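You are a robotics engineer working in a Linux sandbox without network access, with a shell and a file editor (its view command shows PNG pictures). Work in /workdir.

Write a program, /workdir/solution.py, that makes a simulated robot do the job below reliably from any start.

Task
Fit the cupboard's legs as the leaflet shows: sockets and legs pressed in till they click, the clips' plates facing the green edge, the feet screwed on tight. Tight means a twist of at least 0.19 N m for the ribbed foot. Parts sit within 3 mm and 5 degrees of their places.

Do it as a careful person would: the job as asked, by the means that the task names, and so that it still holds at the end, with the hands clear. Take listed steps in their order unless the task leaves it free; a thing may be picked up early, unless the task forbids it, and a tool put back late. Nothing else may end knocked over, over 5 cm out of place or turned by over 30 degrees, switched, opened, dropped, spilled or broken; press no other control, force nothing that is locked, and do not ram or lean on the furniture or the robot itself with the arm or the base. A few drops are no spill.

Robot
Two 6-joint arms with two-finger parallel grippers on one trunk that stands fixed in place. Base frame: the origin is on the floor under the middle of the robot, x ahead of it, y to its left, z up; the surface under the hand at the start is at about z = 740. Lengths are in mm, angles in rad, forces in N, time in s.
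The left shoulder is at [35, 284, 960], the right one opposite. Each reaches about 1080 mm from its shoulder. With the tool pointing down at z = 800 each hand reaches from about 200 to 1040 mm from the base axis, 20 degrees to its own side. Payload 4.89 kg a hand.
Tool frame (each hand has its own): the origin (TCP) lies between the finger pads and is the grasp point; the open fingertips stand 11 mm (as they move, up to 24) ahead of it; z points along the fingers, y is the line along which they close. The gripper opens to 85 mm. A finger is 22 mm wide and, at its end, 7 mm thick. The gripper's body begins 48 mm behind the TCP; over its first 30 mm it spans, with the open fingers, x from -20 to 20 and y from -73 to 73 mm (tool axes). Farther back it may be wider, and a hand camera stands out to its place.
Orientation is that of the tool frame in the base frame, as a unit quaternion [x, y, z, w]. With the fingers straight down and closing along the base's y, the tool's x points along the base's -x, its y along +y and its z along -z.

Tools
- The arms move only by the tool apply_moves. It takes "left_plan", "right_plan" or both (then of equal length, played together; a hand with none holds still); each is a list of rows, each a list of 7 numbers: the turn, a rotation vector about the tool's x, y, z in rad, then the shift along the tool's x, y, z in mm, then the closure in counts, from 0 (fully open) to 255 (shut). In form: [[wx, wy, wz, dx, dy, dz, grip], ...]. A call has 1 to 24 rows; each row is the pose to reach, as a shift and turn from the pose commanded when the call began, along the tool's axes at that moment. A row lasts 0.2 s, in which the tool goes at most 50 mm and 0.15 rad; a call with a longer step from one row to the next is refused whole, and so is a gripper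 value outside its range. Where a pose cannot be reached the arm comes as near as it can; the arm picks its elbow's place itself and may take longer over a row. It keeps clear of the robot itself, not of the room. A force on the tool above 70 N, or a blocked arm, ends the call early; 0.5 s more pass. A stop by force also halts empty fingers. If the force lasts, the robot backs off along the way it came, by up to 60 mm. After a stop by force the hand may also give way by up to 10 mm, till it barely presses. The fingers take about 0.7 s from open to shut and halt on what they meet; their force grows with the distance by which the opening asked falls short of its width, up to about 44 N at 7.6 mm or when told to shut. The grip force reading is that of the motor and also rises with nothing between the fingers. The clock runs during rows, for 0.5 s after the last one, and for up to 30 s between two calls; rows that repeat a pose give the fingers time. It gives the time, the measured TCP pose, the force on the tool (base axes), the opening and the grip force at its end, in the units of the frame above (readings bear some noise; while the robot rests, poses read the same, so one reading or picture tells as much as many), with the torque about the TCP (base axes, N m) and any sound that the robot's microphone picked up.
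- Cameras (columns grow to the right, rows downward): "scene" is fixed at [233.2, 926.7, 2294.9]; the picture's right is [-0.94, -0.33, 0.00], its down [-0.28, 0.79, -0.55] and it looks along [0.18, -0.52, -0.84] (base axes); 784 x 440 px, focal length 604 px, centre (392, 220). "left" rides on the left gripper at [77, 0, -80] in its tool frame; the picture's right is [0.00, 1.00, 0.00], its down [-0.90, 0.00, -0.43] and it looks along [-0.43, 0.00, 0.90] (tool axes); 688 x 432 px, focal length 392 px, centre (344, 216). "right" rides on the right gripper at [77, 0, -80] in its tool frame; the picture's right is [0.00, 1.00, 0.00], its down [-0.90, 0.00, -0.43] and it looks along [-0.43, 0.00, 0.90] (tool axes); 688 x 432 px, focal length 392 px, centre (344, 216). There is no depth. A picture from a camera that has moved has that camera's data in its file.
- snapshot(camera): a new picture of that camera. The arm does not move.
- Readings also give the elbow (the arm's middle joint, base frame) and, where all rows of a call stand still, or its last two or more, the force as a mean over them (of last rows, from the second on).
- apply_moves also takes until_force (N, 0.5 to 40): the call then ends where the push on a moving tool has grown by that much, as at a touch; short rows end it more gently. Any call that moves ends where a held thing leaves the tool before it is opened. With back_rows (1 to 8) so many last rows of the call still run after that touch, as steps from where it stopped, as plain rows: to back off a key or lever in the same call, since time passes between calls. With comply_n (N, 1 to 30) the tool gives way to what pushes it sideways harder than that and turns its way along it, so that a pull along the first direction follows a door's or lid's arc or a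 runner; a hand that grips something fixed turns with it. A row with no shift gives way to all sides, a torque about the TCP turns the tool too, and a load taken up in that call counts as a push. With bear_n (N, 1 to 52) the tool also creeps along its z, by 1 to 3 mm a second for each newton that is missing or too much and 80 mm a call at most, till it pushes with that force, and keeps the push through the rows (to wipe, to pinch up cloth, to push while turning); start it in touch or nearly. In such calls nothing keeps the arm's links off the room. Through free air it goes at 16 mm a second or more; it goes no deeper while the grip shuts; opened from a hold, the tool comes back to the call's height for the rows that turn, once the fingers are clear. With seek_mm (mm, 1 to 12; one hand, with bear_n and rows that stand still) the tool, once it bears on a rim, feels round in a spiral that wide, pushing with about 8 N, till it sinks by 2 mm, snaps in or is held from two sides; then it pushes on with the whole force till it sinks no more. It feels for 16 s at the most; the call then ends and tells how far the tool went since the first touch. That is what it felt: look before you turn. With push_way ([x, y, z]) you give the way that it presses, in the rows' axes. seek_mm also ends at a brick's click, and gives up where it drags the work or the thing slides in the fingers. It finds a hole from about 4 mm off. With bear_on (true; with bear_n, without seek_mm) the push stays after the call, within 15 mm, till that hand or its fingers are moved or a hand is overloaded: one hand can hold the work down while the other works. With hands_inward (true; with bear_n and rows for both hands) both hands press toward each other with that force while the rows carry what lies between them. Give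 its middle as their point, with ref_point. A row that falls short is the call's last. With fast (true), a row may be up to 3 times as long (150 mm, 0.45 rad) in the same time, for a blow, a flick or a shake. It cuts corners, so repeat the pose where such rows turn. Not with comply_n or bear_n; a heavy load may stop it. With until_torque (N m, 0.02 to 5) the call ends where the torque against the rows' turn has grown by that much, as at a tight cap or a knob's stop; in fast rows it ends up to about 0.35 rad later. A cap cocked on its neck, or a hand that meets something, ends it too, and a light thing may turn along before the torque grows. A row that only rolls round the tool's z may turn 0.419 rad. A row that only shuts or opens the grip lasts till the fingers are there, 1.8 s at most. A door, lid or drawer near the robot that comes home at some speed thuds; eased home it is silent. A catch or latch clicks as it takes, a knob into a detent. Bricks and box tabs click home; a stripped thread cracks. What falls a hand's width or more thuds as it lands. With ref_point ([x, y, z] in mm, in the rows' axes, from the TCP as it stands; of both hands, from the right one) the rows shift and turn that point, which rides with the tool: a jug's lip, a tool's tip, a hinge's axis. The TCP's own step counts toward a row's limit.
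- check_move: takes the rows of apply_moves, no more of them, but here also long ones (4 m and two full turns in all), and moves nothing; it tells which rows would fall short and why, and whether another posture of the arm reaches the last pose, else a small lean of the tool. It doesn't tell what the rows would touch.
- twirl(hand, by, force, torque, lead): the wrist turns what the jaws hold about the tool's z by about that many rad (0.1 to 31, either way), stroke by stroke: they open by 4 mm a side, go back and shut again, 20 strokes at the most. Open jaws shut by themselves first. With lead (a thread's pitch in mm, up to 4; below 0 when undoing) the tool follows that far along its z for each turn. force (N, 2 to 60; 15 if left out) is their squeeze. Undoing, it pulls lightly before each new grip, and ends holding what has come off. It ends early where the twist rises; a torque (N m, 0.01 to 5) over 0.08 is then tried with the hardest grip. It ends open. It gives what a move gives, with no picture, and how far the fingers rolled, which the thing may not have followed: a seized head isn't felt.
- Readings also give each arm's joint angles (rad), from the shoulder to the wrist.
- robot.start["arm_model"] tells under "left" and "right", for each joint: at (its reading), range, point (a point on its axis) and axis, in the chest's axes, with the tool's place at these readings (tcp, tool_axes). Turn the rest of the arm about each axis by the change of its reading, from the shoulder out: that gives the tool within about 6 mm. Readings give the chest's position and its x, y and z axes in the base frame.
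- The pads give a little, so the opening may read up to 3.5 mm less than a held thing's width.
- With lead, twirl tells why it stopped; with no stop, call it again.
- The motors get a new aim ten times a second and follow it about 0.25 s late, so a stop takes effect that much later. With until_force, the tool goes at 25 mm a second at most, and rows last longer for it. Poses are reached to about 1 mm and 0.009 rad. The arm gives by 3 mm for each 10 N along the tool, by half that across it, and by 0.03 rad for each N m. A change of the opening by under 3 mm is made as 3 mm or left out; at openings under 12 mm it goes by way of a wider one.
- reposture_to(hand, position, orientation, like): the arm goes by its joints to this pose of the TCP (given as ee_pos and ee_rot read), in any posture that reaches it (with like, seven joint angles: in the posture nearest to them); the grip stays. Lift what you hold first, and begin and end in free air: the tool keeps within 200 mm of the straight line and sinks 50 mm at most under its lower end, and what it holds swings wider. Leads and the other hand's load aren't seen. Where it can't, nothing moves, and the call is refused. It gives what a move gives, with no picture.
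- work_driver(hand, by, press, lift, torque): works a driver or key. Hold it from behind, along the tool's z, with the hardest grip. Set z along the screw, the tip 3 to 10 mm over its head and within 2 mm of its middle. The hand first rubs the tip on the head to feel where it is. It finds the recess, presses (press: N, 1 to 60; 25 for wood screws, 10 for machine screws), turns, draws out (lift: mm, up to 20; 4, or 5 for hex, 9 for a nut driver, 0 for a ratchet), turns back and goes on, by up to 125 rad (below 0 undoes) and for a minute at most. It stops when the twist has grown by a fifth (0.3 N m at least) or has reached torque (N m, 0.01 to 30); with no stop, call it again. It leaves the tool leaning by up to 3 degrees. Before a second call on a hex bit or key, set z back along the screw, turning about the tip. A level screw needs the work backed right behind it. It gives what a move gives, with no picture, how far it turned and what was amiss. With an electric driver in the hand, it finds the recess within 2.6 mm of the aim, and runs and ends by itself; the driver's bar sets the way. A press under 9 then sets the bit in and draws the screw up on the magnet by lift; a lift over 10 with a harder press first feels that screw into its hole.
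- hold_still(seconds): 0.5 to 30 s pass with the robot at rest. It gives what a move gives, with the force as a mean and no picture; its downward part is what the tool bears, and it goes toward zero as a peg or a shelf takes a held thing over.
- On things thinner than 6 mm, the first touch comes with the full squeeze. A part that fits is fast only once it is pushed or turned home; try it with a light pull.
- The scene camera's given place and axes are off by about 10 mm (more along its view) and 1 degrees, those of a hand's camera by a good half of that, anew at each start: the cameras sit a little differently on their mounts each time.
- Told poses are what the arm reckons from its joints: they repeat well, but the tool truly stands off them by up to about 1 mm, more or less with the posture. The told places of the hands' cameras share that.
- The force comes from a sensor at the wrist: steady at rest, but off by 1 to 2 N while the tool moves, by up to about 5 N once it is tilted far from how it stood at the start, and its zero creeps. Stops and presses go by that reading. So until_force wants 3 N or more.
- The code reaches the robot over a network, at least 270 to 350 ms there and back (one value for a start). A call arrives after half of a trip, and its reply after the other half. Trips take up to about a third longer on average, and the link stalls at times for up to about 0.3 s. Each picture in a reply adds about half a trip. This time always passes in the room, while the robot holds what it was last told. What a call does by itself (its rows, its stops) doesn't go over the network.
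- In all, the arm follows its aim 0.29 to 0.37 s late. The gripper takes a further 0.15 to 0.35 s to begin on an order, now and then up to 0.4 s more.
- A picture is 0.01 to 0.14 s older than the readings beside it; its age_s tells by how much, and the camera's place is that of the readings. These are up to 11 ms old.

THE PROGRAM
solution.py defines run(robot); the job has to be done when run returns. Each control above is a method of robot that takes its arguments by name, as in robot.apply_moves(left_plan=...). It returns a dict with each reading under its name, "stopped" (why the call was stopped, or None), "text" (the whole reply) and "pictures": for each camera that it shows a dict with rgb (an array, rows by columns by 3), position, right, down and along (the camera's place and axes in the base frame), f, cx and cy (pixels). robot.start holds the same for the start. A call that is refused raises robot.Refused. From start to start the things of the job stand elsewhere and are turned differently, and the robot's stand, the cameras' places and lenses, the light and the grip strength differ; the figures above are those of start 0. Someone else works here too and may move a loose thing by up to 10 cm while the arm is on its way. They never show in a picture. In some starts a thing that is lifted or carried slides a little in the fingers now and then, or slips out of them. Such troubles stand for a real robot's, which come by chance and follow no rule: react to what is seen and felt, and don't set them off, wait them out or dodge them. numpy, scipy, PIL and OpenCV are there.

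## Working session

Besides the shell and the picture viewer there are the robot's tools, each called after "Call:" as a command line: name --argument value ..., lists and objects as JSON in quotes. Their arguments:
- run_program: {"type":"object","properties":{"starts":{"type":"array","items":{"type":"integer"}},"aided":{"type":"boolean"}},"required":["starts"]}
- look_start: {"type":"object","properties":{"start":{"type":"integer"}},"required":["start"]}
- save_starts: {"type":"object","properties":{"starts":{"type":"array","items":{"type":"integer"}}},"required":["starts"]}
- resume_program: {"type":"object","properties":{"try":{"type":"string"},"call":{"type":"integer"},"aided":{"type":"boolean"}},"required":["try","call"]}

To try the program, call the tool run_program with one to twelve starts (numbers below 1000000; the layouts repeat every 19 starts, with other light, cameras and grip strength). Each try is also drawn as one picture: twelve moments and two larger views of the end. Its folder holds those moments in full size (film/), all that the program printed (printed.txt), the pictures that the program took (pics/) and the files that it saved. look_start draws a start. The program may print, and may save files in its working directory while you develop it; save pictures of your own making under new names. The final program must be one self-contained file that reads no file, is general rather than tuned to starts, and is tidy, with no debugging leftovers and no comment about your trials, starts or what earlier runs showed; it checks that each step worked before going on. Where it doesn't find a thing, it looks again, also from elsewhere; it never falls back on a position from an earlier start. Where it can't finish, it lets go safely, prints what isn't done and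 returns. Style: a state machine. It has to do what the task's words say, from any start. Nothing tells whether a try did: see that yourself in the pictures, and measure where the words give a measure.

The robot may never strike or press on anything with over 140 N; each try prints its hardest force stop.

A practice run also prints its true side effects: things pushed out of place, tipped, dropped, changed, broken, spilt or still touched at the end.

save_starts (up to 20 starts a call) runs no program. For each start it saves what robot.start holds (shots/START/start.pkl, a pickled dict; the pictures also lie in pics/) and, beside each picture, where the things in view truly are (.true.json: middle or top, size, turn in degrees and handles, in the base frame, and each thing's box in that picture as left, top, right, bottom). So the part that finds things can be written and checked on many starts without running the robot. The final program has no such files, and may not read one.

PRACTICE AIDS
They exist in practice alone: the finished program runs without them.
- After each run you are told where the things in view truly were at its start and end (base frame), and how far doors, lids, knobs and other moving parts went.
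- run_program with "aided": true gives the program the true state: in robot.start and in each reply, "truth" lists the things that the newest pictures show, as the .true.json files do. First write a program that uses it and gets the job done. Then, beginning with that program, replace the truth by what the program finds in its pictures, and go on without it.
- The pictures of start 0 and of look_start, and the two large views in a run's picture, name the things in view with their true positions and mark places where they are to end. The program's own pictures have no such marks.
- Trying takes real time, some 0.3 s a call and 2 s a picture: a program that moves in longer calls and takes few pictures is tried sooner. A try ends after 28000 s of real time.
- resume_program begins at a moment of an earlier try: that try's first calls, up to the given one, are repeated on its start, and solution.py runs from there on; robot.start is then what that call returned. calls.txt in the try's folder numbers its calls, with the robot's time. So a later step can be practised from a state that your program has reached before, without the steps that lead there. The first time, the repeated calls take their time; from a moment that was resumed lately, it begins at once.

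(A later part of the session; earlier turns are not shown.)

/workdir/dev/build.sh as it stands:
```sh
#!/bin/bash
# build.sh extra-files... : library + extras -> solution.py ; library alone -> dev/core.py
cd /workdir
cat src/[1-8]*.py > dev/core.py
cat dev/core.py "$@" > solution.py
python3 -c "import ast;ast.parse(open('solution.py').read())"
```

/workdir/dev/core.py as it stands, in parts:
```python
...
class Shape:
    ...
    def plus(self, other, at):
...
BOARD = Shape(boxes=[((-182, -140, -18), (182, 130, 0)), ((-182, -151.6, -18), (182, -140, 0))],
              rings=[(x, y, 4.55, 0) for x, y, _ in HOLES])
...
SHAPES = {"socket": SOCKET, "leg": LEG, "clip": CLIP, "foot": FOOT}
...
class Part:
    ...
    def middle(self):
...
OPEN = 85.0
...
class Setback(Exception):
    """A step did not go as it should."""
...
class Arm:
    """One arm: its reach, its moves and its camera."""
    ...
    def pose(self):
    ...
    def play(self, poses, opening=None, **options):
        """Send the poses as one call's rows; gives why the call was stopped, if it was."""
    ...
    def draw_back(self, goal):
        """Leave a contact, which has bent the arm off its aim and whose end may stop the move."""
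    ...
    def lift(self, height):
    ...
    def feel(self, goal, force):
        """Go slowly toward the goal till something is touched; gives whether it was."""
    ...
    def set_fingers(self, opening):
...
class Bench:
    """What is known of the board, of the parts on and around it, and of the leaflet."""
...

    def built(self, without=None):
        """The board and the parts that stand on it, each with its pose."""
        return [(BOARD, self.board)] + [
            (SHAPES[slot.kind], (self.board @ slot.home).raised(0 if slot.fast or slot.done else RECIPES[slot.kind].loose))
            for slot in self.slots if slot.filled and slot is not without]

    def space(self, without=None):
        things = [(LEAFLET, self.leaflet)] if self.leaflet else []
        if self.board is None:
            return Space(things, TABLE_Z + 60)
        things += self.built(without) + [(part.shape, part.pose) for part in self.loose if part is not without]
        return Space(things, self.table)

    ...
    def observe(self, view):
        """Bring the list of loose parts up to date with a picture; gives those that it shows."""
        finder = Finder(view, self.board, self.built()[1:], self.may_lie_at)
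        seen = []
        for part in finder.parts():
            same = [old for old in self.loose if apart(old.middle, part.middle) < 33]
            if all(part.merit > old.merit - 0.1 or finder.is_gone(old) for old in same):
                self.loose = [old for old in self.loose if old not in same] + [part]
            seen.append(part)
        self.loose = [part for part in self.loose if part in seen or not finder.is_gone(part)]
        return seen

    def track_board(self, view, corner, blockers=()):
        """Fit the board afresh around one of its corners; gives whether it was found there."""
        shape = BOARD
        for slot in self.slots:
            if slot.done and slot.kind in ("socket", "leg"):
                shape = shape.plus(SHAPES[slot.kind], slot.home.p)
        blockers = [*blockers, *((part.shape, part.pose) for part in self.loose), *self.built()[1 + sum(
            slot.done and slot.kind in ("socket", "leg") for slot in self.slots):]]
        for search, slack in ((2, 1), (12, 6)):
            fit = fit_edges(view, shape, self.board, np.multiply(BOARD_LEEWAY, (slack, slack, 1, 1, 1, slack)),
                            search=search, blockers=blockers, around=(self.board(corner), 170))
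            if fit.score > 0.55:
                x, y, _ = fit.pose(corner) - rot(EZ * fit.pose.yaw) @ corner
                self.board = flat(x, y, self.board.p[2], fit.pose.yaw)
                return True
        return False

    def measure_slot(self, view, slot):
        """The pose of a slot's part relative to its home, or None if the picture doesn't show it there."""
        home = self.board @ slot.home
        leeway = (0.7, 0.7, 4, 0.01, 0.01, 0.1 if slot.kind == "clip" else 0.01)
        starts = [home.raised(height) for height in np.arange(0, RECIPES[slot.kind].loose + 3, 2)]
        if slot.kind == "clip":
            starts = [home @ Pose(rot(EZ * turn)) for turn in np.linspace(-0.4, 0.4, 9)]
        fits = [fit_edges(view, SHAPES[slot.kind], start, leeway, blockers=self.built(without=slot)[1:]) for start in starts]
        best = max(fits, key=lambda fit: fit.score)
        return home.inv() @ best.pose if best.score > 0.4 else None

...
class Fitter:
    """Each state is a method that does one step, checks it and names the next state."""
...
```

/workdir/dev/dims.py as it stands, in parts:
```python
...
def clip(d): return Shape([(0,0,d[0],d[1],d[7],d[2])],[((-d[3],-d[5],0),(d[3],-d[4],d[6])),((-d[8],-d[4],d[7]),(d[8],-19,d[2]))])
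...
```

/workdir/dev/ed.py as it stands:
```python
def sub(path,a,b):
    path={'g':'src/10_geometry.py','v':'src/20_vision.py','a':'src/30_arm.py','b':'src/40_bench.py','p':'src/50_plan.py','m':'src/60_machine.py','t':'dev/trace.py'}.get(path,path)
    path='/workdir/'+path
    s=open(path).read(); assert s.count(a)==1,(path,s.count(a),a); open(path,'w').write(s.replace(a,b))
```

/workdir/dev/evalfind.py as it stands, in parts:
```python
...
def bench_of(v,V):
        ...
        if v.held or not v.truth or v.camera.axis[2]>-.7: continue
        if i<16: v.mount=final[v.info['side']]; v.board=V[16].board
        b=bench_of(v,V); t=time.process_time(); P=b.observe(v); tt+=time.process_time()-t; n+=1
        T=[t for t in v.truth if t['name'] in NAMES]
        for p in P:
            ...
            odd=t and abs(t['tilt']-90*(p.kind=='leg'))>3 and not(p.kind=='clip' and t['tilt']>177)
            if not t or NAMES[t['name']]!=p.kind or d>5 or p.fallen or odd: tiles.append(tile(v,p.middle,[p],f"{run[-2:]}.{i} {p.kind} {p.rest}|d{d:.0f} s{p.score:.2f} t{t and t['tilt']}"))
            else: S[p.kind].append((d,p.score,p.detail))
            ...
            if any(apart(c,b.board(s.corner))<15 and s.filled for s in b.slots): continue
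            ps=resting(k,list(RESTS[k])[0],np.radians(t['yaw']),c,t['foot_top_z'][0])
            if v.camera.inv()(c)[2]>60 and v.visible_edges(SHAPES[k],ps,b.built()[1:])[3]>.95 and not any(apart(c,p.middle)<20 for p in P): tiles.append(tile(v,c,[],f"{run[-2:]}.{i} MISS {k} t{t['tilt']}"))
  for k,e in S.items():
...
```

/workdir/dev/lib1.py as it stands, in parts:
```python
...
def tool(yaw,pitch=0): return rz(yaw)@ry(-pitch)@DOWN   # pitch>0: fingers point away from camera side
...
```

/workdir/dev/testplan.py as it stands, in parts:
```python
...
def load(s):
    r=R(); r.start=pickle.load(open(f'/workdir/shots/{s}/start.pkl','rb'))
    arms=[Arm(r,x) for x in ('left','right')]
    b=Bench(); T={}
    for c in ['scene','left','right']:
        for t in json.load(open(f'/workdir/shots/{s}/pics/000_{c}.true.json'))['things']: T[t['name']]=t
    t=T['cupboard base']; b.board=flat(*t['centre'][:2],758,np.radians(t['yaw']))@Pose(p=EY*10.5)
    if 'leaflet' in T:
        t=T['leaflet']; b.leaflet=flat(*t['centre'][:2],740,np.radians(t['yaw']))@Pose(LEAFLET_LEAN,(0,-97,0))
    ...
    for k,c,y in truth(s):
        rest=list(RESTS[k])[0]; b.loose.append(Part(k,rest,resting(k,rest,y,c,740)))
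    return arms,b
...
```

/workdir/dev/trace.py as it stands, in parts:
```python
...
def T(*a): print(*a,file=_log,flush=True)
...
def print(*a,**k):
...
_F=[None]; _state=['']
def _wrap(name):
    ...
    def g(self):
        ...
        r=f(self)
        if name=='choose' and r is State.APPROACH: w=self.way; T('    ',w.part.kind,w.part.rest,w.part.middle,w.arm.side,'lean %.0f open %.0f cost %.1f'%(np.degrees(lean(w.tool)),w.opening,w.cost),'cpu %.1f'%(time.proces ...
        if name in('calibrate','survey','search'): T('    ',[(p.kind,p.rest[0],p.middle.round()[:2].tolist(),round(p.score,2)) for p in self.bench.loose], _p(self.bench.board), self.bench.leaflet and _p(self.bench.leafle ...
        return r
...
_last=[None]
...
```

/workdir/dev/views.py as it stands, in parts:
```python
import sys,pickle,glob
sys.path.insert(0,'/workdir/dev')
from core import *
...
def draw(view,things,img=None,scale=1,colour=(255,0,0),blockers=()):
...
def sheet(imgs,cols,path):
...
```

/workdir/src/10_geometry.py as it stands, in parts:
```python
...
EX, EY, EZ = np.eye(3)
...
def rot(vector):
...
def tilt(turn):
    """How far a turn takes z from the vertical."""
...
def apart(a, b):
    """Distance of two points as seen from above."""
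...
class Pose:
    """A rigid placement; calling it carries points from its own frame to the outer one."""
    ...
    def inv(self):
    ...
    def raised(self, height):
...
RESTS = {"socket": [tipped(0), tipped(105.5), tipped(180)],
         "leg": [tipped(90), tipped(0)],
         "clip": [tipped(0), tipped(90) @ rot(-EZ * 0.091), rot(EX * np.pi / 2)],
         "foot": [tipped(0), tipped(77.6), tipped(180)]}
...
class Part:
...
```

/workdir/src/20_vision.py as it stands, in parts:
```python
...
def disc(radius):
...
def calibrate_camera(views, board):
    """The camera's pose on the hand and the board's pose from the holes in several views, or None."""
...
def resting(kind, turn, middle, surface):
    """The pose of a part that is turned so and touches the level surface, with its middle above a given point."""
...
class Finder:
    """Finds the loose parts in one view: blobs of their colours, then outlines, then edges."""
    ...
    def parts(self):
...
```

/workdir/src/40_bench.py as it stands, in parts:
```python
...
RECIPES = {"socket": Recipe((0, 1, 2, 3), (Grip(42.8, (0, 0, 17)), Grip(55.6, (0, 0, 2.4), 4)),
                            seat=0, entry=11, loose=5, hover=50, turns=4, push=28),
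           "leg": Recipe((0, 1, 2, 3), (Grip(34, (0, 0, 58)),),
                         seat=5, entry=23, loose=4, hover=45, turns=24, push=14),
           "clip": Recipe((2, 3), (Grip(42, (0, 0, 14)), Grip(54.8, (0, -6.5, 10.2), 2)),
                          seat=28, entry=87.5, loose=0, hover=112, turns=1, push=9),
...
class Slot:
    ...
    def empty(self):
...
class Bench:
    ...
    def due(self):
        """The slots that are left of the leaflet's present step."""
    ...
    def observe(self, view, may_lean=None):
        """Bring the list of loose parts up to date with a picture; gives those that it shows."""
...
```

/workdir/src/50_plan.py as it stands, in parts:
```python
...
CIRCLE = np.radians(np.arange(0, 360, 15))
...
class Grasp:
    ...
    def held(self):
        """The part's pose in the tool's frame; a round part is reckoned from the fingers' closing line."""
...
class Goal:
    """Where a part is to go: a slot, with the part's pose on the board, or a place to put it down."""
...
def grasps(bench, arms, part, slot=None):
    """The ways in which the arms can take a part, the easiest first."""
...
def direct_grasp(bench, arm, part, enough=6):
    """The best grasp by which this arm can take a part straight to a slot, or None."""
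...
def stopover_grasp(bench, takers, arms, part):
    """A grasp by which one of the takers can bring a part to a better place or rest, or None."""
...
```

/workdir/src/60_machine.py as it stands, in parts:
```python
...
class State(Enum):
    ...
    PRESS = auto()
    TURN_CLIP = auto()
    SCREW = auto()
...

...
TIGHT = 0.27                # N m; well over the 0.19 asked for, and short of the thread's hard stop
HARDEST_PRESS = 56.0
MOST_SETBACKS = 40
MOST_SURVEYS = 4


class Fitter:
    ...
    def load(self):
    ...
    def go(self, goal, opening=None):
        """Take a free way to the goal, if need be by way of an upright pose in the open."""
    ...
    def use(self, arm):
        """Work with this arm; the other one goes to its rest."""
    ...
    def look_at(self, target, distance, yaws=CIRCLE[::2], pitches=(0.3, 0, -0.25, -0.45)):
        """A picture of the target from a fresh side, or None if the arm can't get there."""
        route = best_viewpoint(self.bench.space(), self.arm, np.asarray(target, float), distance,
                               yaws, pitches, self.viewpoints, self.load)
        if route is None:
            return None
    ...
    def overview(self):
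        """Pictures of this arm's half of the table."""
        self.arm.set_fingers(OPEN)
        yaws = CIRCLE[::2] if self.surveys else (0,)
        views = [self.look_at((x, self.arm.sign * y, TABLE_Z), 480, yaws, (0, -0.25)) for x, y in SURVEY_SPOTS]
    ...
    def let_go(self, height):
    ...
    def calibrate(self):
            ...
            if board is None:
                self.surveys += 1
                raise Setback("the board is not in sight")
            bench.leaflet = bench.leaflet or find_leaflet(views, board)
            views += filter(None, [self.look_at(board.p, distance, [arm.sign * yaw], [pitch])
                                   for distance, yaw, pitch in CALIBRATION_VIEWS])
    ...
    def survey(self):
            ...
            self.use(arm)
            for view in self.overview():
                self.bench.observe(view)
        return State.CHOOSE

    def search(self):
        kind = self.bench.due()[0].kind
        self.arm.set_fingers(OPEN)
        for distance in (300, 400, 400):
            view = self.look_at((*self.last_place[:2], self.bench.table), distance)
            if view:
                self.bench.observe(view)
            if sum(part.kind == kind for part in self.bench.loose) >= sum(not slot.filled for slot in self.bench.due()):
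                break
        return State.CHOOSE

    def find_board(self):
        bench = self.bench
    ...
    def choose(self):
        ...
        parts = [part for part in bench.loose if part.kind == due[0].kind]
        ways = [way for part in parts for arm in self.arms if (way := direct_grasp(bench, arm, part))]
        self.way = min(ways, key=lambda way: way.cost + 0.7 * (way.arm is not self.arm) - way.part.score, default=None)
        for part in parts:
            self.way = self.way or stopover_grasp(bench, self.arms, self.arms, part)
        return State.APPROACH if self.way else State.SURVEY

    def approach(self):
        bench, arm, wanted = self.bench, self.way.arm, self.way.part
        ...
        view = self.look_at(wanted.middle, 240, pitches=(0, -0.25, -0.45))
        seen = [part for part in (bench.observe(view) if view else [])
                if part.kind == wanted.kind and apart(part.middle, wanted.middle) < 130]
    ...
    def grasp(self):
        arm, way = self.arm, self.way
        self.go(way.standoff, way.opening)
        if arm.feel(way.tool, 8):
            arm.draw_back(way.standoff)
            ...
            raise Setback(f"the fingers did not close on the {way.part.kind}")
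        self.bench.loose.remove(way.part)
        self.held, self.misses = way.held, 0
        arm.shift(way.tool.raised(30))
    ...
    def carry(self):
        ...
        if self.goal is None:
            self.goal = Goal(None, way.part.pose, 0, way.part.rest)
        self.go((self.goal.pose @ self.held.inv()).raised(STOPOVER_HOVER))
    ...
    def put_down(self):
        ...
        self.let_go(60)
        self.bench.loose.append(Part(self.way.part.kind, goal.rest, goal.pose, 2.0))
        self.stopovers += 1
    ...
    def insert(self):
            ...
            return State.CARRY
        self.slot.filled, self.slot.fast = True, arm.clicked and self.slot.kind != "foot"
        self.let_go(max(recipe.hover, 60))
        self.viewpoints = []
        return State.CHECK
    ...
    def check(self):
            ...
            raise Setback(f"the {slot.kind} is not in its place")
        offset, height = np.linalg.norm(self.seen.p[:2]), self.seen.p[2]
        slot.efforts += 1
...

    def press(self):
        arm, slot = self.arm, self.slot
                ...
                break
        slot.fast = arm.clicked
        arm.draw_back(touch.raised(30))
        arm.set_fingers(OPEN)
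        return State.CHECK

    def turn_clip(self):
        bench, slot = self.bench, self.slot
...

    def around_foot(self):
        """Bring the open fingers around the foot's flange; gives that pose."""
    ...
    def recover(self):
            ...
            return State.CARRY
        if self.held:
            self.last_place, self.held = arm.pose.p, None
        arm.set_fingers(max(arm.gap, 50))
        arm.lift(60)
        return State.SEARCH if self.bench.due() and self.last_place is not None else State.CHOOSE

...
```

```bash
cd /workdir && python3 - <<'E'
import sys,re; sys.path.insert(0,'dev')
from ed import sub
def between(path,a,b,new):
    p='/workdir/src/'+path; s=open(p).read(); i=s.index(a); j=s.index(b,i) if b else len(s); open(p,'w').write(s[:i]+new+s[j:])
M='60_machine.py'
sub('m','''        """A picture of the target from a fresh side, or None if the arm can't get there."""
''','''        """A picture of the target from a fresh side, or None if the arm can't get there."""
        if self.held is None:
            self.arm.set_fingers(OPEN)
''')
sub('m','''        self.arm.set_fingers(OPEN)
        yaws = CIRCLE[::2] if self.surveys else (0,)''','''        yaws = CIRCLE[::2] if self.surveys else (0,)''')
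sub('m','''[arm.sign * yaw], [pitch])''','''[arm.sign * (yaw + 0.3 * np.sin(self.surveys))], [pitch])''')
sub('m','''            for view in self.overview():
                self.bench.observe(view)
        return State.CHOOSE
''','''            for view in self.overview():
                self.bench.observe(view, kind if self.surveys > 1 else None)
        return State.CHOOSE
''')
sub('m','''        self.surveys += 1
        if self.surveys > MOST_SURVEYS:
            print(f"no {self.bench.due()[0].kind} can be found or taken")''','''        kind = self.bench.due()[0].kind
        self.surveys += 1
        if self.surveys > MOST_SURVEYS:
            print(f"no {kind} can be found or taken")''')
between(M,'    def search(self):','    def find_board(self):','''    def search(self):
        bench, kind = self.bench, self.bench.due()[0].kind
        for distance in (300, 400, 300, 400):
            view = self.look_at((*self.last_place[:2], bench.table), distance)
            if view:
                bench.observe(view, kind)
            if sum(part.kind == kind for part in bench.loose) >= sum(not slot.filled for slot in bench.due()):
                break
        return State.CHOOSE

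''')
sub('m','''        ways = [way for part in parts for arm in self.arms if (way := direct_grasp(bench, arm, part))]
        self.way = min(ways, key=lambda way: way.cost + 0.7 * (way.arm is not self.arm) - way.part.score, default=None)
        for part in parts:
            self.way = self.way or stopover_grasp(bench, self.arms, self.arms, part)
        return State.APPROACH if self.way else State.SURVEY
''','''        ways = [way for part in parts for arm in self.arms if (way := direct_grasp(bench, arm, part))]
        self.way = min(ways, key=lambda way: way.cost + 0.7 * (way.arm is not self.arm) - way.part.score, default=None)
        for part in parts:
            if part.fallen or self.way is None:
                self.way = stopover_grasp(bench, self.arms, self.arms, part) or self.way
        return State.APPROACH if self.way else State.SURVEY
''')
sub('m','''(bench.observe(view) if view else [])''','''(bench.observe(view, wanted.kind) if view else [])''')
sub('m','''        arm, way = self.arm, self.way
        self.go(way.standoff, way.opening)''','''        arm, way = self.arm, self.way
        self.bench.failed_grasps.append(way.tool)
        self.go(way.standoff, way.opening)''')
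sub('m','''        self.bench.loose.remove(way.part)
''','''        self.bench.failed_grasps.pop()
        self.bench.loose.remove(way.part)
''')
sub('m','Goal(None, way.part.pose, 0, way.part.rest)','Goal(None, way.part.pose, 0)')
sub('m','Part(self.way.part.kind, goal.rest, goal.pose, 2.0)','Part(self.way.part.kind, goal.pose, 2.0)')
sub('m','''        self.slot.filled, self.slot.fast = True, arm.clicked and self.slot.kind != "foot"
        self.let_go(max(recipe.hover, 60))
''','''        self.slot.filled, self.slot.fast = True, arm.clicked and self.slot.kind != "foot"
        self.let_go(max(recipe.hover, 60))
''')
between(M,'        offset, height = np.linalg.norm(self.seen.p[:2])','    def press(self):','''        return self.judge(slot)

    def judge(self, slot):
        """The next state for a part that was just seen in its slot."""
        offset, height = np.linalg.norm(self.seen.p[:2]), self.seen.p[2]
        high = height > TOLERANCE
        slot.efforts += 1
        if slot.efforts > MOST_EFFORTS:
            print(f"a {slot.kind} does not go home")
            return State.FINISH
        if slot.kind == "socket" and (height > RECIPES["socket"].caught or high and slot.efforts > 3):
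            slot.empty()
            raise Setback("the socket stands beside its holes")
        if slot.kind in ("socket", "leg") and (high or not slot.fast):
            return State.PRESS
        if slot.kind == "clip" and (high or abs(self.seen.yaw) > np.radians(TOLERANCE)):
            return State.SET_CLIP
        if slot.kind == "foot" and (high or not slot.fast):
            return State.SCREW if high else State.TIGHTEN
        if offset > TOLERANCE or height < -TOLERANCE:
            raise Setback(f"the {slot.kind} seems to sit {np.linalg.norm(self.seen.p):.1f} mm off")
        slot.done, self.viewpoints, self.surveys = True, [], 0
        return State.CHOOSE

''')
sub('m','''        slot.fast = arm.clicked
''','''        slot.fast |= arm.clicked or push > HARDEST_PRESS
''')
sub('m','''        arm.draw_back(touch.raised(30))
        arm.set_fingers(OPEN)
''','''        arm.draw_back(touch.raised(30))
''')
between(M,'    def turn_clip(self):','    def around_foot(self):','''    def set_clip(self):
        bench, slot = self.bench, self.slot
        home = bench.board @ slot.home
        way = next(iter(grasps(bench, self.arms, Part("clip", home @ self.seen), slot)), None)
        if way is None:
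            raise Setback("the clip can't be reached")
        self.use(way.arm)
        arm = self.arm
        self.go(way.tool.raised(RECIPES["clip"].hover - self.seen.p[2]), way.opening)
        if arm.feel(way.tool, 8):
            raise Setback("the fingers met something beside the clip")
        arm.set_fingers(0)
        left = self.seen.yaw - np.clip(self.seen.yaw, -0.5, 0.5)
        arm.feel(home @ Pose(rot(EZ * left)) @ way.held.inv(), 15)
        arm.set_fingers(way.opening)
        arm.lift(RECIPES["clip"].hover)
        return State.CHECK

''')
sub('m','    TURN_CLIP = auto()','    SET_CLIP = auto()       # turn a clip on its leg and push it down')
sub('m','''HARDEST_PRESS = 56.0
''','''HARDEST_PRESS = 56.0
TOLERANCE = 2.5             # mm and degrees, of the 3 and 5 allowed
MOST_EFFORTS = 10           # on one slot
''')
sub('m','''        if self.held:
            self.last_place, self.held = arm.pose.p, None
''','''        if self.held:
            self.last_place, self.held = (arm.pose @ self.held).p, None
            for slot in self.bench.due():
                slot.filled |= apart(self.last_place, self.bench.board(slot.corner)) < 20   # it may have dropped in
''')
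sub('t',"w.part.kind,w.part.rest,w.part.middle","w.part.kind,'tilt %.0f'%np.degrees(tilt(w.part.pose.R)),w.part.middle")
sub('t',"p.kind,p.rest[0],","p.kind,round(np.degrees(tilt(p.pose.R))),")
sub('dev/testplan.py',"rest=list(RESTS[k])[0]; b.loose.append(Part(k,rest,resting(k,rest,y,c,740)))","b.loose.append(Part(k,resting(k,rot(EZ*y)@RESTS[k][0],c,740)))")
sub('dev/evalfind.py',"{p.rest}|","{np.degrees(tilt(p.pose.R)):.0f}|")
sub('dev/evalfind.py',"resting(k,list(RESTS[k])[0],np.radians(t['yaw']),c,","resting(k,rot(EZ*np.radians(t['yaw']))@RESTS[k][0],c,")
sub('dev/evalfind.py',"if i<16: v.mount=final[v.info['side']]; v.board=V[16].board","v.mount=final[v.info['side']]\n        if i<24: v.board=V[24].board\n        if run=='020_start22' and i>50 or run=='020_start20' and i>75: break")
E
bash dev/build.sh dev/trace.py; cd dev; export OMP_NUM_THREADS=1 OPENBLAS_NUM_THREADS=1 && (timeout 560 python3 evalfind.py 020_start20 020_start23 > ../tmp/e1.txt 2>&1 & timeout 560 python3 evalfind.py 020_start22 019 > ../tmp/e2.txt 2>&1; wait); cat ../tmp/e1.txt ../tmp/e2.txt; python3 - <<'E'
from views import *
for run,sl in (('020_start20',slice(0,8)),('020_start21',slice(0,8)),('018',slice(0,8))):
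    try: V=load(run)[sl]
    except Exception as e: print(run,e); continue
    b=find_board(V[:4],758); r=calibrate_camera(V,b); print(run,r and (r[0].p,r[1].p))
E
```

```text
socket 40 err [0.96 1.69] score [1.51 1.57 1.73] close [1.49 1.55 1.64]
leg 59 err [1.33 2.63] score [1.3  1.38 1.59] close [1.26 1.31 1.48]
clip 50 err [0.97 1.62] score [1.48 1.57 1.73] close [1.58 1.64 1.77]
foot 59 err [1.04 1.98] score [1.51 1.64 1.79] close [1.7  1.72 1.83]
7 odd; time/view 2.34
socket 36 err [0.66 2.4 ] score [1.51 1.57 1.71] close [1.49 1.53 1.69]
leg 54 err [1.01 3.57] score [1.17 1.25 1.62] close [1.17 1.22 1.53]
clip 28 err [0.86 2.4 ] score [1.64 1.66 1.77] close [1.73 1.73 1.77]
foot 40 err [1.24 2.98] score [1.62 1.7  1.81] close [1.66 1.68 1.85]
4 odd; time/view 2.33
020_start20 (array([ 80.81,  -0.71, -84.55]), array([642.94,  50.1 , 758.38]))
020_start21 (array([ 76.09,  -6.7 , -78.13]), array([741.35, -98.95, 759.3 ]))
018 (array([ 76.09,   5.42, -76.04]), array([673.98, -69.35, 758.77]))
```

```bash
cd /workdir && python3 -c "
import cv2,numpy as np
cv2.imwrite('tmp/a.png',np.vstack([cv2.imread('tmp/m20.png'),cv2.imread('tmp/m22.png')]))"
cat > dev/sabotage.py <<'E'

# ---- development: let parts slip on purpose
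import random
MOST_SETBACKS=250
_drop={'armed':False,'count':{}, 'kinds':('socket','leg','clip','foot'),'per':{'socket':4,'leg':4,'clip':4,'foot':4},'last':False}
_carry=Fitter.carry; _follow=Arm.follow
def carry(self):
    k=self.way.part.kind; n=_drop['count'].get(k,0)
    if not n and not _drop['count']: random.seed(int(self.bench.board.p[0]*1000))
    _drop['armed']= self.misses==0 and n<_drop['per'][k] and not self.way.part.fallen and random.random()<0.8 and self.goal is not None and not _drop['last'] or (self.misses==0 and n==0)
    _drop['last']=_drop['armed'] and random.random()<0.6
    try: return _carry(self)
    finally: _drop['armed']=False
Fitter.carry=carry
def follow(self,poses,opening=None):
    f=_F[0]
    if not _drop['armed'] or len(poses)<4: return _follow(self,poses,opening)
    _drop['armed']=False; k=f.way.part.kind; _drop['count'][k]=_drop['count'].get(k,0)+1
    edge=[abs(BOARD.distance(f.bench.board.inv()((p@f.held)(SHAPES[k].middle))*(1,1,0)+(0,0,-9))-0) for p in poses]
    loc=[f.bench.board.inv()((p@f.held)(SHAPES[k].middle)) for p in poses]
    edge=[abs(max(abs(q[0])-182,abs(q[1]+10)-141)) for q in loc]
    i=int(np.argmin(edge))+1 if random.random()<0.4 else random.randint(2,len(poses))
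    _follow(self,poses[:i]); T('   ## DROP',k,loc[i-1],'step',i,len(poses))
    self.play([self.aim]*2,f.way.width+12); self.play([self.aim],0)
    raise Setback('sabotage')
Arm.follow=follow
def _giveup(self):
    b=self.bench; due=b.due(); T('   ## GIVE UP',[s.kind for s in due]); _print('GIVE UP',due[0].kind)
    for s in due:
        s.done=True
        if not s.filled and s.kind!='clip':
            for o in b.slots:
                if o.corner is s.corner and not o.filled: o.done=True
    self.surveys=0; self.inspected=True
    return State.CHOOSE
_survey=Fitter.survey
def survey(self): return _giveup(self) if self.surveys>=2 else _survey(self)
Fitter.survey=survey
_check=Fitter.check
def check(self):
    r=_check(self)
    if r is State.FINISH: self.slot.done=True; T('   ## GIVE UP slot'); return State.CHOOSE
    return r
Fitter.check=check
_obs=Bench.observe
def observe(self,view,may_lean=None):
    t=time.process_time(); r=_obs(self,view,may_lean)
    if may_lean: T('       saw',[(p.kind,round(np.degrees(tilt(p.pose.R))),p.middle.round().tolist(),round(p.score,2)) for p in r if p.kind==may_lean],'cpu %.0f'%(time.process_time()-t),'| truth',[(t['centre'],t['tilt'],t['foot_top_z'][0]) for t in _last[0] or [] if may_lean in t['name'].split()[-1] and apart(t['centre'],_F[0].last_place)<200])
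    return r
Bench.observe=observe
_print0=_print
def _print(*a,**k):
    if 'file' in k or 'GIVE' in str(a[0]) or 'done' in str(a[0]) or 'fitted' in str(a[0]): _print0(*a,**k)
E
python3 - <<'E'
import sys; sys.path.insert(0,'/workdir/dev')
from ed import sub
sub('b','''            if slot.done and slot.kind in ("socket", "leg"):
                shape = shape.plus(SHAPES[slot.kind], slot.home.p)
        blockers = [*blockers, *((part.shape, part.pose) for part in self.loose), *self.built()[1 + sum(
            slot.done and slot.kind in ("socket", "leg") for slot in self.slots):]]
''','''            if slot.filled and slot.done and slot.kind in ("socket", "leg"):
                shape = shape.plus(SHAPES[slot.kind], slot.home.p)
            elif slot.filled:
                blockers.append(self.standing(slot))
''')
sub('b','''        shape = BOARD
''','''        shape, blockers = BOARD, [*blockers, *((part.shape, part.pose) for part in self.loose)]
''')
sub('b','''    def built(self, without=None):
        """The board and the parts that stand on it, each with its pose."""
        return [(BOARD, self.board)] + [
            (SHAPES[slot.kind], (self.board @ slot.home).raised(0 if slot.fast or slot.done else RECIPES[slot.kind].loose))
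            for slot in self.slots if slot.filled and slot is not without]
''','''    def standing(self, slot):
        """The shape and the pose of the part in a slot."""
        return SHAPES[slot.kind], (self.board @ slot.home).raised(0 if slot.fast or slot.done else RECIPES[slot.kind].loose)

    def built(self, without=None):
        """The parts that stand in their slots."""
        return [self.standing(slot) for slot in self.slots if slot.filled and slot is not without]
''')
sub('b','things += self.built(without) + [','things += [(BOARD, self.board)] + self.built(without) + [')
sub('b','self.built()[1:], self.may','self.built(), self.may')
sub('b','self.built(without=slot)[1:]','self.built(without=slot)')
sub('dev/evalfind.py','b.built()[1:]','b.built()')
E
bash dev/build.sh dev/trace.py dev/sabotage.py; python3 -m pyflakes dev/core.py 2>&1 | head; cd dev; python3 testplan.py 0 | tail -3
```

```text
python3.13: No module named pyflakes
0 10s sL0/-0.1 sL0/0.2 sL0/0.2 sR0/0.4 lR45/2.9 lR40/3.4 lL40/3.3 STAGE leg lL40/3.3 cL40/6.3 cR40/5.8 fR0/-0.7 fR0/-0.6 fR0/-0.5 fL0/-0.2
```

View /workdir/tmp/a.png

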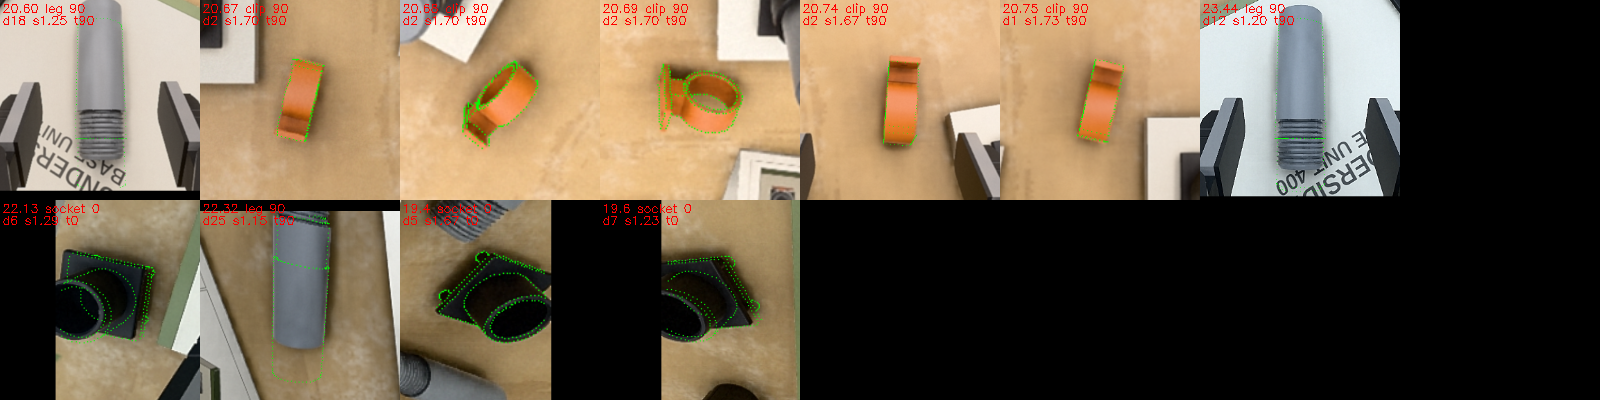

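```bash
cd /workdir/dev && cat > c1.py <<'E'
from evalfind import *
ims=[]
for run,i in (('020_start20',60),('020_start23',44)):
    V=load(run); v=V[i]; b=bench_of(v,V); f=Finder(v,b.board,b.built(),b.may_lie_at)
    P=f.parts(); im=draw(v,[(p.shape,p.pose) for p in P]); m=v.rgb.copy(); m[f.masks['grey']]=(0,0,255); m[f.unseen]//=3
    ims+=[im,m]; print([(p.kind,p.middle,p.score) for p in P if p.kind=='leg'],[t for t in v.truth if 'grey' in t['name'] and t['tilt']>45])
sheet(ims,2,'/workdir/tmp/a.png')
E
python3 c1.py
```

```text
[('leg', array([601.35,  60.91, 775.52]), 1.253528980250211)] [{'name': 'grey leg', 'centre': [585.0, 53.0, 775.0], 'size': [34.0, 34.0, 110.0], 'yaw': 120.0, 'tilt': 90, 'foot_top_z': [755.0, 795.0]}]
[('leg', array([645.91,  -7.41, 774.95]), 1.20432171496478)] [{'name': 'grey leg', 'centre': [635.0, -2.0, 775.0], 'size': [34.0, 34.0, 110.0], 'yaw': -120.0, 'tilt': 90, 'foot_top_z': [756.0, 794.0]}]
```

View /workdir/tmp/a.png

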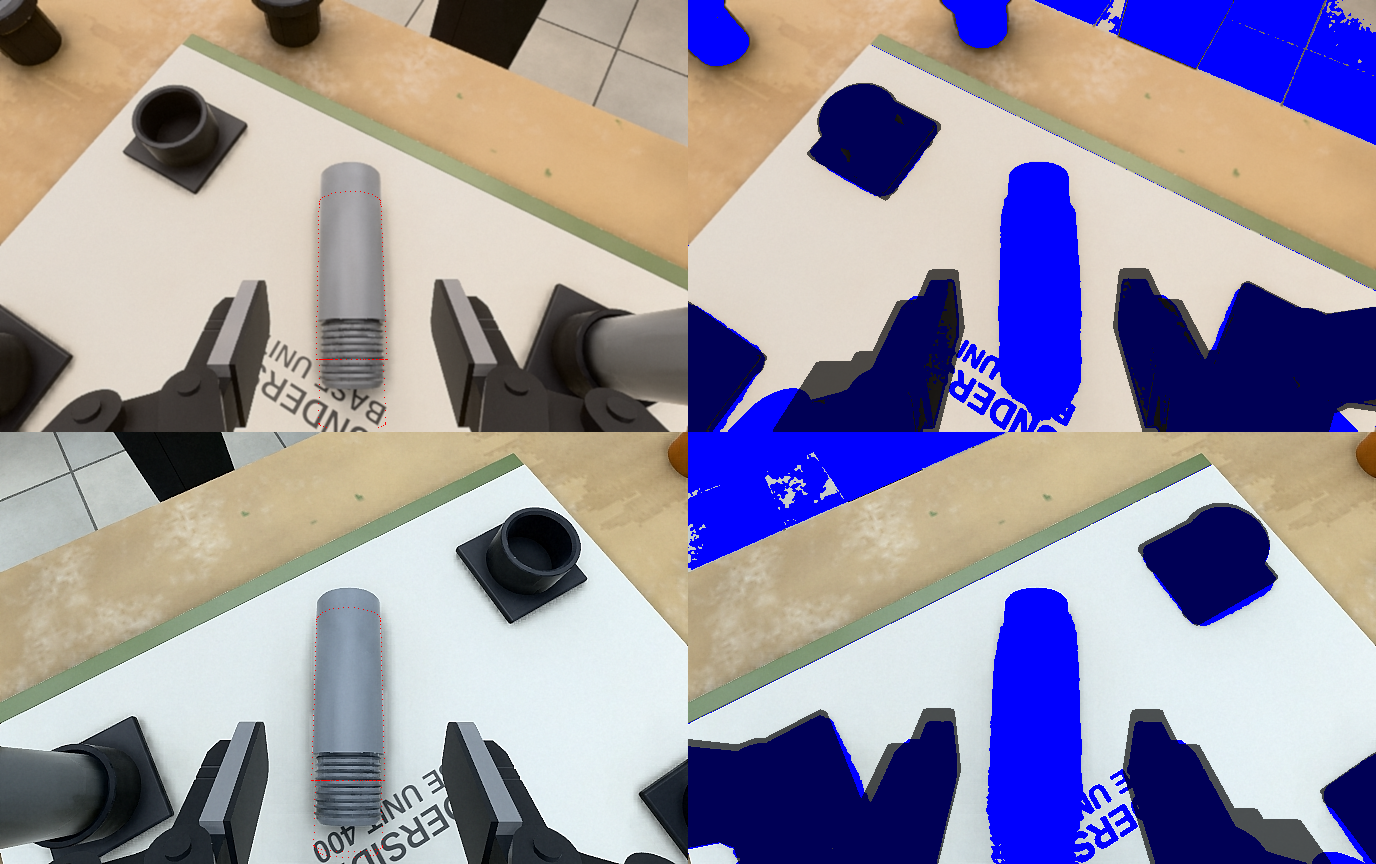

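```bash
cd /workdir && python3 - <<'E'
import sys; sys.path.insert(0,'/workdir/dev')
from ed import sub
sub('v','''        white = ~unseen & ~usable & (g > 1.12)
        if white.sum() > 5000:
            grey |= (blue > np.median(blue[white]) + 0.06) & (g < 0.92 * np.median(g[white]))
''','''        white = ~unseen & ~usable & (g > 1.12)
        if white.sum() > 5000:
            # On the board, shadows keep its hue, and its lettering is thin.
            darkness = g / np.median(g[white])
            grey = np.where(usable, grey, (blue > np.median(blue[white]) + 0.05) & (darkness < 0.92) | (darkness < 0.55))
        grey = cv2.morphologyEx(grey.astype(np.uint8), cv2.MORPH_OPEN, disc(3)) > 0
''')
E
bash dev/build.sh dev/trace.py dev/sabotage.py; cd dev; python3 c1.py; export OMP_NUM_THREADS=1 OPENBLAS_NUM_THREADS=1 && (timeout 560 python3 evalfind.py 020_start20 020_start23 > ../tmp/e1.txt 2>&1 & timeout 560 python3 evalfind.py 020_start22 019 > ../tmp/e2.txt 2>&1; wait); cat ../tmp/e1.txt ../tmp/e2.txt; cd ..; python3 -c "
import cv2,numpy as np
a=cv2.resize(cv2.imread('tmp/a.png'),(1600,1005))[:, 800:]; a=np.hstack([a[:502],a[502:1004]])
cv2.imwrite('tmp/a.png',np.vstack([a,cv2.imread('tmp/m20.png'),cv2.imread('tmp/m22.png')]))"
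```

```text
[('leg', array([585.95,  52.1 , 775.39]), 1.3019356473837749)] [{'name': 'grey leg', 'centre': [585.0, 53.0, 775.0], 'size': [34.0, 34.0, 110.0], 'yaw': 120.0, 'tilt': 90, 'foot_top_z': [755.0, 795.0]}]
[('leg', array([635.71,  -1.58, 774.84]), 1.5387733915839532)] [{'name': 'grey leg', 'centre': [635.0, -2.0, 775.0], 'size': [34.0, 34.0, 110.0], 'yaw': -120.0, 'tilt': 90, 'foot_top_z': [756.0, 794.0]}]
socket 40 err [0.94 1.69] score [1.51 1.56 1.71] close [1.49 1.54 1.63]
leg 61 err [1.31 2.61] score [1.32 1.36 1.58] close [1.3  1.34 1.47]
clip 50 err [0.97 1.62] score [1.48 1.57 1.73] close [1.58 1.64 1.77]
foot 59 err [1.04 1.98] score [1.51 1.64 1.78] close [1.7  1.72 1.82]
5 odd; time/view 2.28
socket 36 err [0.66 2.4 ] score [1.55 1.58 1.71] close [1.57 1.58 1.69]
leg 54 err [1.   3.14] score [1.24 1.42 1.61] close [1.41 1.42 1.53]
clip 28 err [0.86 2.4 ] score [1.64 1.66 1.77] close [1.73 1.73 1.77]
foot 40 err [1.24 2.98] score [1.61 1.7  1.81] close [1.65 1.68 1.84]
4 odd; time/view 2.29
```

View /workdir/tmp/a.png

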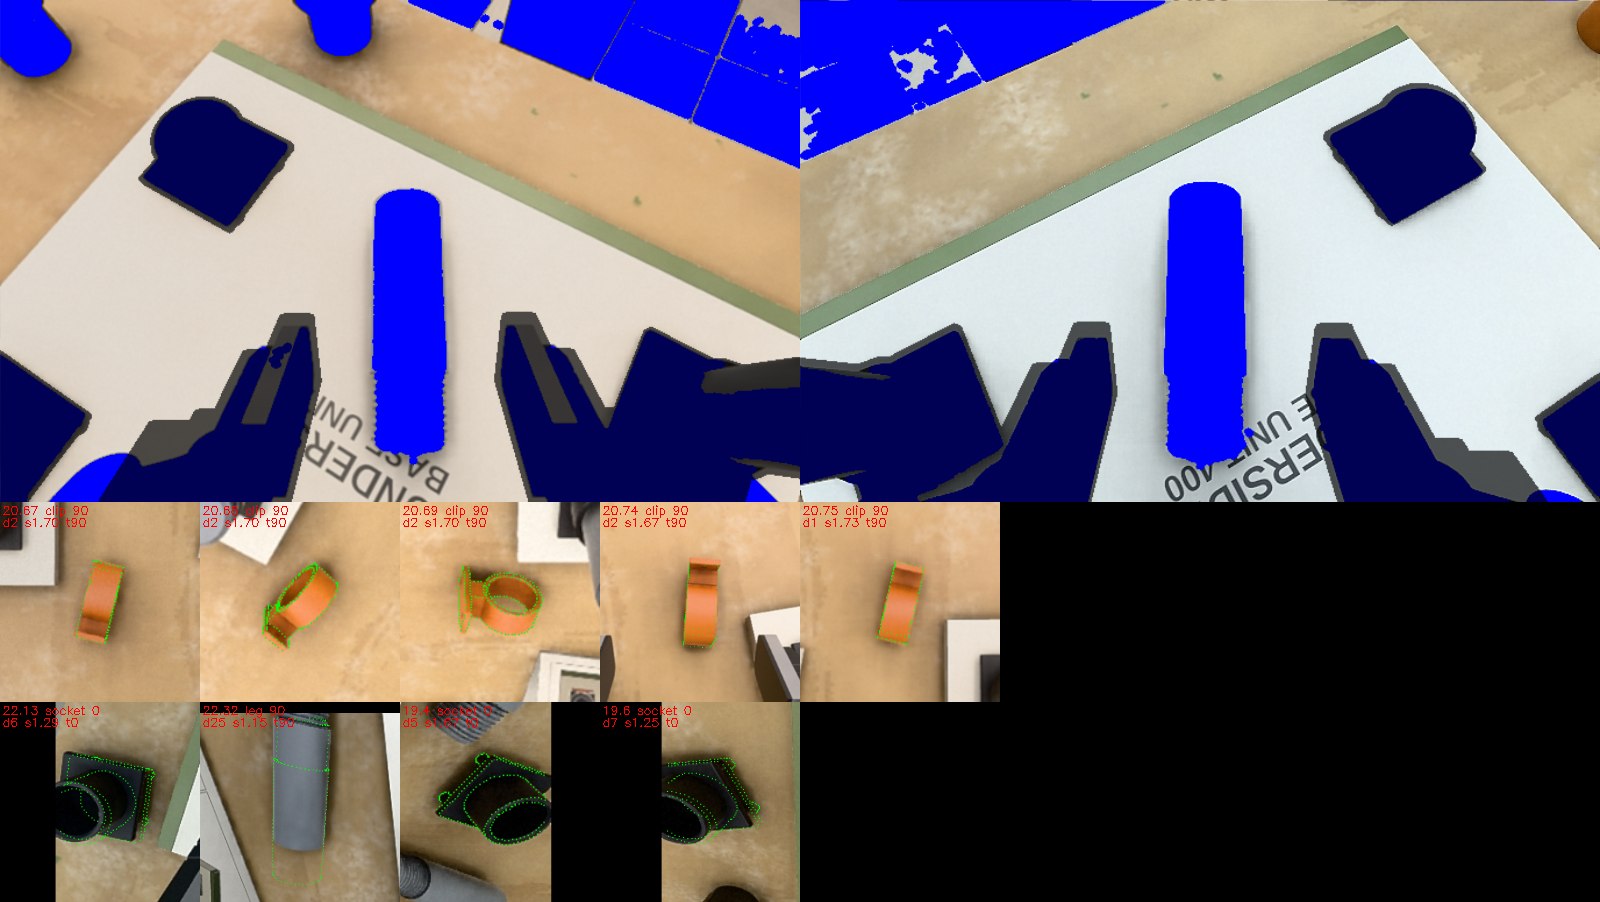

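Call:
run_program --starts '[20,21,22,23]' --aided true

```text
start 20: the program ran to its end; ended at 2675 s after 686 calls; force stops 0; side effects: unit clip1 on the floor; picture: runs/021_start20/film.png
truly, at the start (base frame, mm): cupboard base middle [631.0, 50.0, 749.0], turned -90.0 degrees; orange plinth clip middle [759.0, 289.0, 750.0], turned 133.0 degrees; orange plinth clip middle [821.0, -125.0, 750.0], turned 144.0 degrees; leg socket middle [581.0, 349.0, 759.0], turned 39.0 degrees; grey leg middle [770.0, 389.0, 757.0], turned -167.0 degrees; ribbed foot middle [666.0, 293.0, 763.0], turned -91.0 degrees; leg socket middle [440.0, -267.0, 759.0], turned -174.0 degrees; grey leg middle [912.0, -235.0, 757.0], turned 75.0 degrees; leg socket middle [493.0, 296.0, 759.0], turned -87.0 degrees; grey leg middle [830.0, 239.0, 757.0], turned -96.0 degrees; ribbed foot middle [595.0, 458.0, 763.0], turned -169.0 degrees; leg socket middle [789.0, -211.0, 759.0], turned 171.0 degrees; grey leg middle [651.0, -282.0, 757.0], turned -109.0 degrees
truly, at the end (base frame, mm): cupboard base middle [630.0, 49.0, 749.0], turned -90.0 degrees; orange plinth clip middle [555.0, 179.0, 796.0], turned -89.0 degrees; leg socket middle [721.0, 179.0, 767.0], turned 0.0 degrees; grey leg middle [561.0, 179.0, 818.0], turned -18.0 degrees; ribbed foot middle [721.0, 179.0, 867.0], turned 151.0 degrees; leg socket middle [561.0, 179.0, 767.0], turned 180.0 degrees; grey leg middle [560.0, -81.0, 818.0], turned -153.0 degrees; ribbed foot middle [721.0, -81.0, 867.0], turned -178.0 degrees; leg socket middle [560.0, -81.0, 767.0], turned 90.0 degrees; grey leg middle [721.0, 179.0, 818.0], turned 170.0 degrees; ribbed foot middle [562.0, 179.0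, 867.0], turned -178.0 degrees; leg socket middle [720.0, -81.0, 767.0], turned 180.0 degrees; grey leg middle [721.0, -81.0, 818.0], turned -164.0 degrees; ribbed foot middle [560.0, -81.0, 867.0], turned 65.0 degrees
GIVE UP clip
all parts are fitted

start 21: the program ran to its end; ended at 1873 s after 422 calls; force stops 0; side effects: unit foot0 on the floor; unit leg1 on the floor; unit socket2 on the floor; unit leg2 on the floor; picture: runs/021_start21/film.png
truly, at the start (base frame, mm): cupboard base middle [731.0, -100.0, 749.0], turned -90.0 degrees; orange plinth clip middle [556.0, 134.0, 750.0], turned -99.0 degrees; orange plinth clip middle [538.0, -255.0, 750.0], turned 97.0 degrees; leg socket middle [682.0, 352.0, 759.0], turned 144.0 degrees; grey leg middle [920.0, -46.0, 757.0], turned -113.0 degrees; ribbed foot middle [641.0, 167.0, 763.0], turned -161.0 degrees; leg socket middle [610.0, -431.0, 759.0], turned 133.0 degrees; grey leg middle [963.0, -336.0, 757.0], turned 33.0 degrees; ribbed foot middle [751.0, -341.0, 763.0], turned -125.0 degrees; leg socket middle [768.0, 336.0, 759.0], turned -2.0 degrees; grey leg middle [843.0, 142.0, 757.0], turned 146.0 degrees; ribbed foot middle [967.0, 230.0, 763.0], turned 43.0 degrees; leg socket middle [646.0, -552.0, 759.0], turned 118.0 degrees; grey leg middle [931.0, -185.0, 757.0], turned -80.0 degrees; ribbed foot middle [630.0, -344.0, 763.0], turned -84.0 degrees
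truly, at the end (base frame, mm): cupboard base middle [731.0, -100.0, 749.0], turned -90.0 degrees; orange plinth clip middle [556.0, 134.0, 750.0], turned -99.0 degrees; orange plinth clip middle [538.0, -255.0, 750.0], turned 97.0 degrees; leg socket middle [821.0, 30.0, 767.0], turned 90.0 degrees; grey leg middle [821.0, 30.0, 818.0], turned -165.0 degrees; leg socket middle [662.0, -230.0, 767.0], turned -180.0 degrees; grey leg middle [450.0, 281.0, 55.0], turned -65.0 degrees; ribbed foot middle [759.0, -339.0, 763.0], turned -131.0 degrees; leg socket middle [195.0, 256.0, 19.0], turned 102.0 degrees; ribbed foot middle [821.0, 31.0, 868.0], turned 38.0 degrees; leg socket middle [822.0, -230.0, 767.0], turned -180.0 degrees; grey leg middle [991.0, -209.0, 757.0], turned -173.0 degrees; ribbed foot middle [630.0, -344.0, 763.0], turned -84.0 degrees
GIVE UP socket
GIVE UP leg
all parts are fitted

start 22: the program ran to its end; ended at 2270 s after 601 calls; force stops 0; side effects: unit socket0 on the floor; picture: runs/021_start22/film.png
truly, at the start (base frame, mm): cupboard base middle [681.0, 50.0, 749.0], turned -90.0 degrees; orange plinth clip middle [749.0, 310.0, 750.0], turned -38.0 degrees; orange plinth clip middle [541.0, -233.0, 750.0], turned 87.0 degrees; leg socket middle [492.0, 136.0, 759.0], turned 88.0 degrees; grey leg middle [705.0, 449.0, 757.0], turned 43.0 degrees; ribbed foot middle [850.0, 392.0, 763.0], turned 166.0 degrees; leg socket middle [491.0, -113.0, 759.0], turned 98.0 degrees; grey leg middle [994.0, -176.0, 757.0], turned 87.0 degrees; ribbed foot middle [792.0, -324.0, 763.0], turned 42.0 degrees; leg socket middle [593.0, 410.0, 759.0], turned 163.0 degrees; grey leg middle [880.0, 95.0, 757.0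], turned -104.0 degrees; ribbed foot middle [512.0, 306.0, 763.0], turned 159.0 degrees; leg socket middle [560.0, -404.0, 759.0], turned 63.0 degrees; grey leg middle [660.0, -251.0, 757.0], turned -52.0 degrees; ribbed foot middle [697.0, -356.0, 763.0], turned -103.0 degrees; leaflet middle [1041.0, 170.0, 873.0], turned -85.0 degrees
truly, at the end (base frame, mm): cupboard base middle [680.0, 49.0, 749.0], turned -90.0 degrees; orange plinth clip middle [604.0, -80.0, 796.0], turned -97.0 degrees; orange plinth clip middle [596.0, -159.0, 750.0], turned -57.0 degrees; leg socket middle [-520.0, 1259.0, 26.0], turned 7.0 degrees; grey leg middle [708.0, 111.0, 775.0], turned 94.0 degrees; ribbed foot middle [772.0, 179.0, 867.0], turned 171.0 degrees; leg socket middle [611.0, -80.0, 767.0], turned 90.0 degrees; grey leg middle [611.0, -80.0, 818.0], turned -4.0 degrees; ribbed foot middle [771.0, -81.0, 867.0], turned 90.0 degrees; leg socket middle [772.0, 179.0, 767.0], turned 180.0 degrees; grey leg middle [772.0, 179.0, 818.0], turned 150.0 degrees; ribbed foot middle [512.0, 306.0, 763.0], turned 159.0 degrees; leg socket middle [771.0, -81.0, 767.0], turned 90.0 degrees; grey leg middle [771.0, -81.0, 818.0], turned -165.0 degrees; ribbed foot middle [610.0, -80.0, 867.0], turned -64.0 degrees
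GIVE UP socket
all parts are fitted

start 23: the program ran to its end; ended at 2340 s after 653 calls; force stops 0; side effects: none; picture: runs/021_start23/film.png
truly, at the start (base frame, mm): cupboard base middle [681.0, 0.0, 749.0], turned -90.0 degrees; orange plinth clip middle [606.0, 315.0, 750.0], turned 132.0 degrees; orange plinth clip middle [848.0, -259.0, 750.0], turned -55.0 degrees; leg socket middle [487.0, 283.0, 759.0], turned 167.0 degrees; grey leg middle [874.0, 120.0, 757.0], turned 54.0 degrees; ribbed foot middle [1025.0, 289.0, 763.0], turned -76.0 degrees; leg socket middle [543.0, -240.0, 759.0], turned -129.0 degrees; grey leg middle [659.0, -307.0, 757.0], turned -41.0 degrees; ribbed foot middle [637.0, -464.0, 763.0], turned -126.0 degrees; leg socket middle [567.0, 420.0, 759.0], turned 6.0 degrees; grey leg middle [813.0, 419.0, 757.0], turned -167.0 degrees; ribbed foot middle [706.0, 269.0, 763.0], turned -89.0 degrees; leg socket middle [534.0, -476.0, 759.0], turned 168.0 degrees; grey leg middle [785.0, -364.0, 757.0], turned -56.0 degrees; ribbed foot middle [502.0, -337.0, 763.0], turned 49.0 degrees
truly, at the end (base frame, mm): cupboard base middle [681.0, 0.0, 749.0], turned -90.0 degrees; orange plinth clip middle [557.0, 93.0, 780.0], turned 134.0 degrees; orange plinth clip middle [606.0, -130.0, 796.0], turned -90.0 degrees; leg socket middle [612.0, -130.0, 767.0], turned -180.0 degrees; grey leg middle [841.0, 93.0, 757.0], turned -179.0 degrees; ribbed foot middle [1025.0, 289.0, 763.0], turned -76.0 degrees; leg socket middle [772.0, -130.0, 767.0], turned -90.0 degrees; grey leg middle [612.0, -130.0, 818.0], turned -165.0 degrees; ribbed foot middle [773.0, -130.0, 867.0], turned -102.0 degrees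; leg socket middle [772.0, 130.0, 767.0], turned 0.0 degrees; grey leg middle [772.0, 130.0, 818.0], turned 64.0 degrees; ribbed foot middle [612.0, -130.0, 867.0], turned 81.0 degrees; leg socket middle [612.0, 130.0, 766.0], turned -90.0 degrees; grey leg middle [772.0, -130.0, 818.0], turned -166.0 degrees; ribbed foot middle [772.0, 130.0, 867.0], turned -107.0 degrees
GIVE UP leg
all parts are fitted
```

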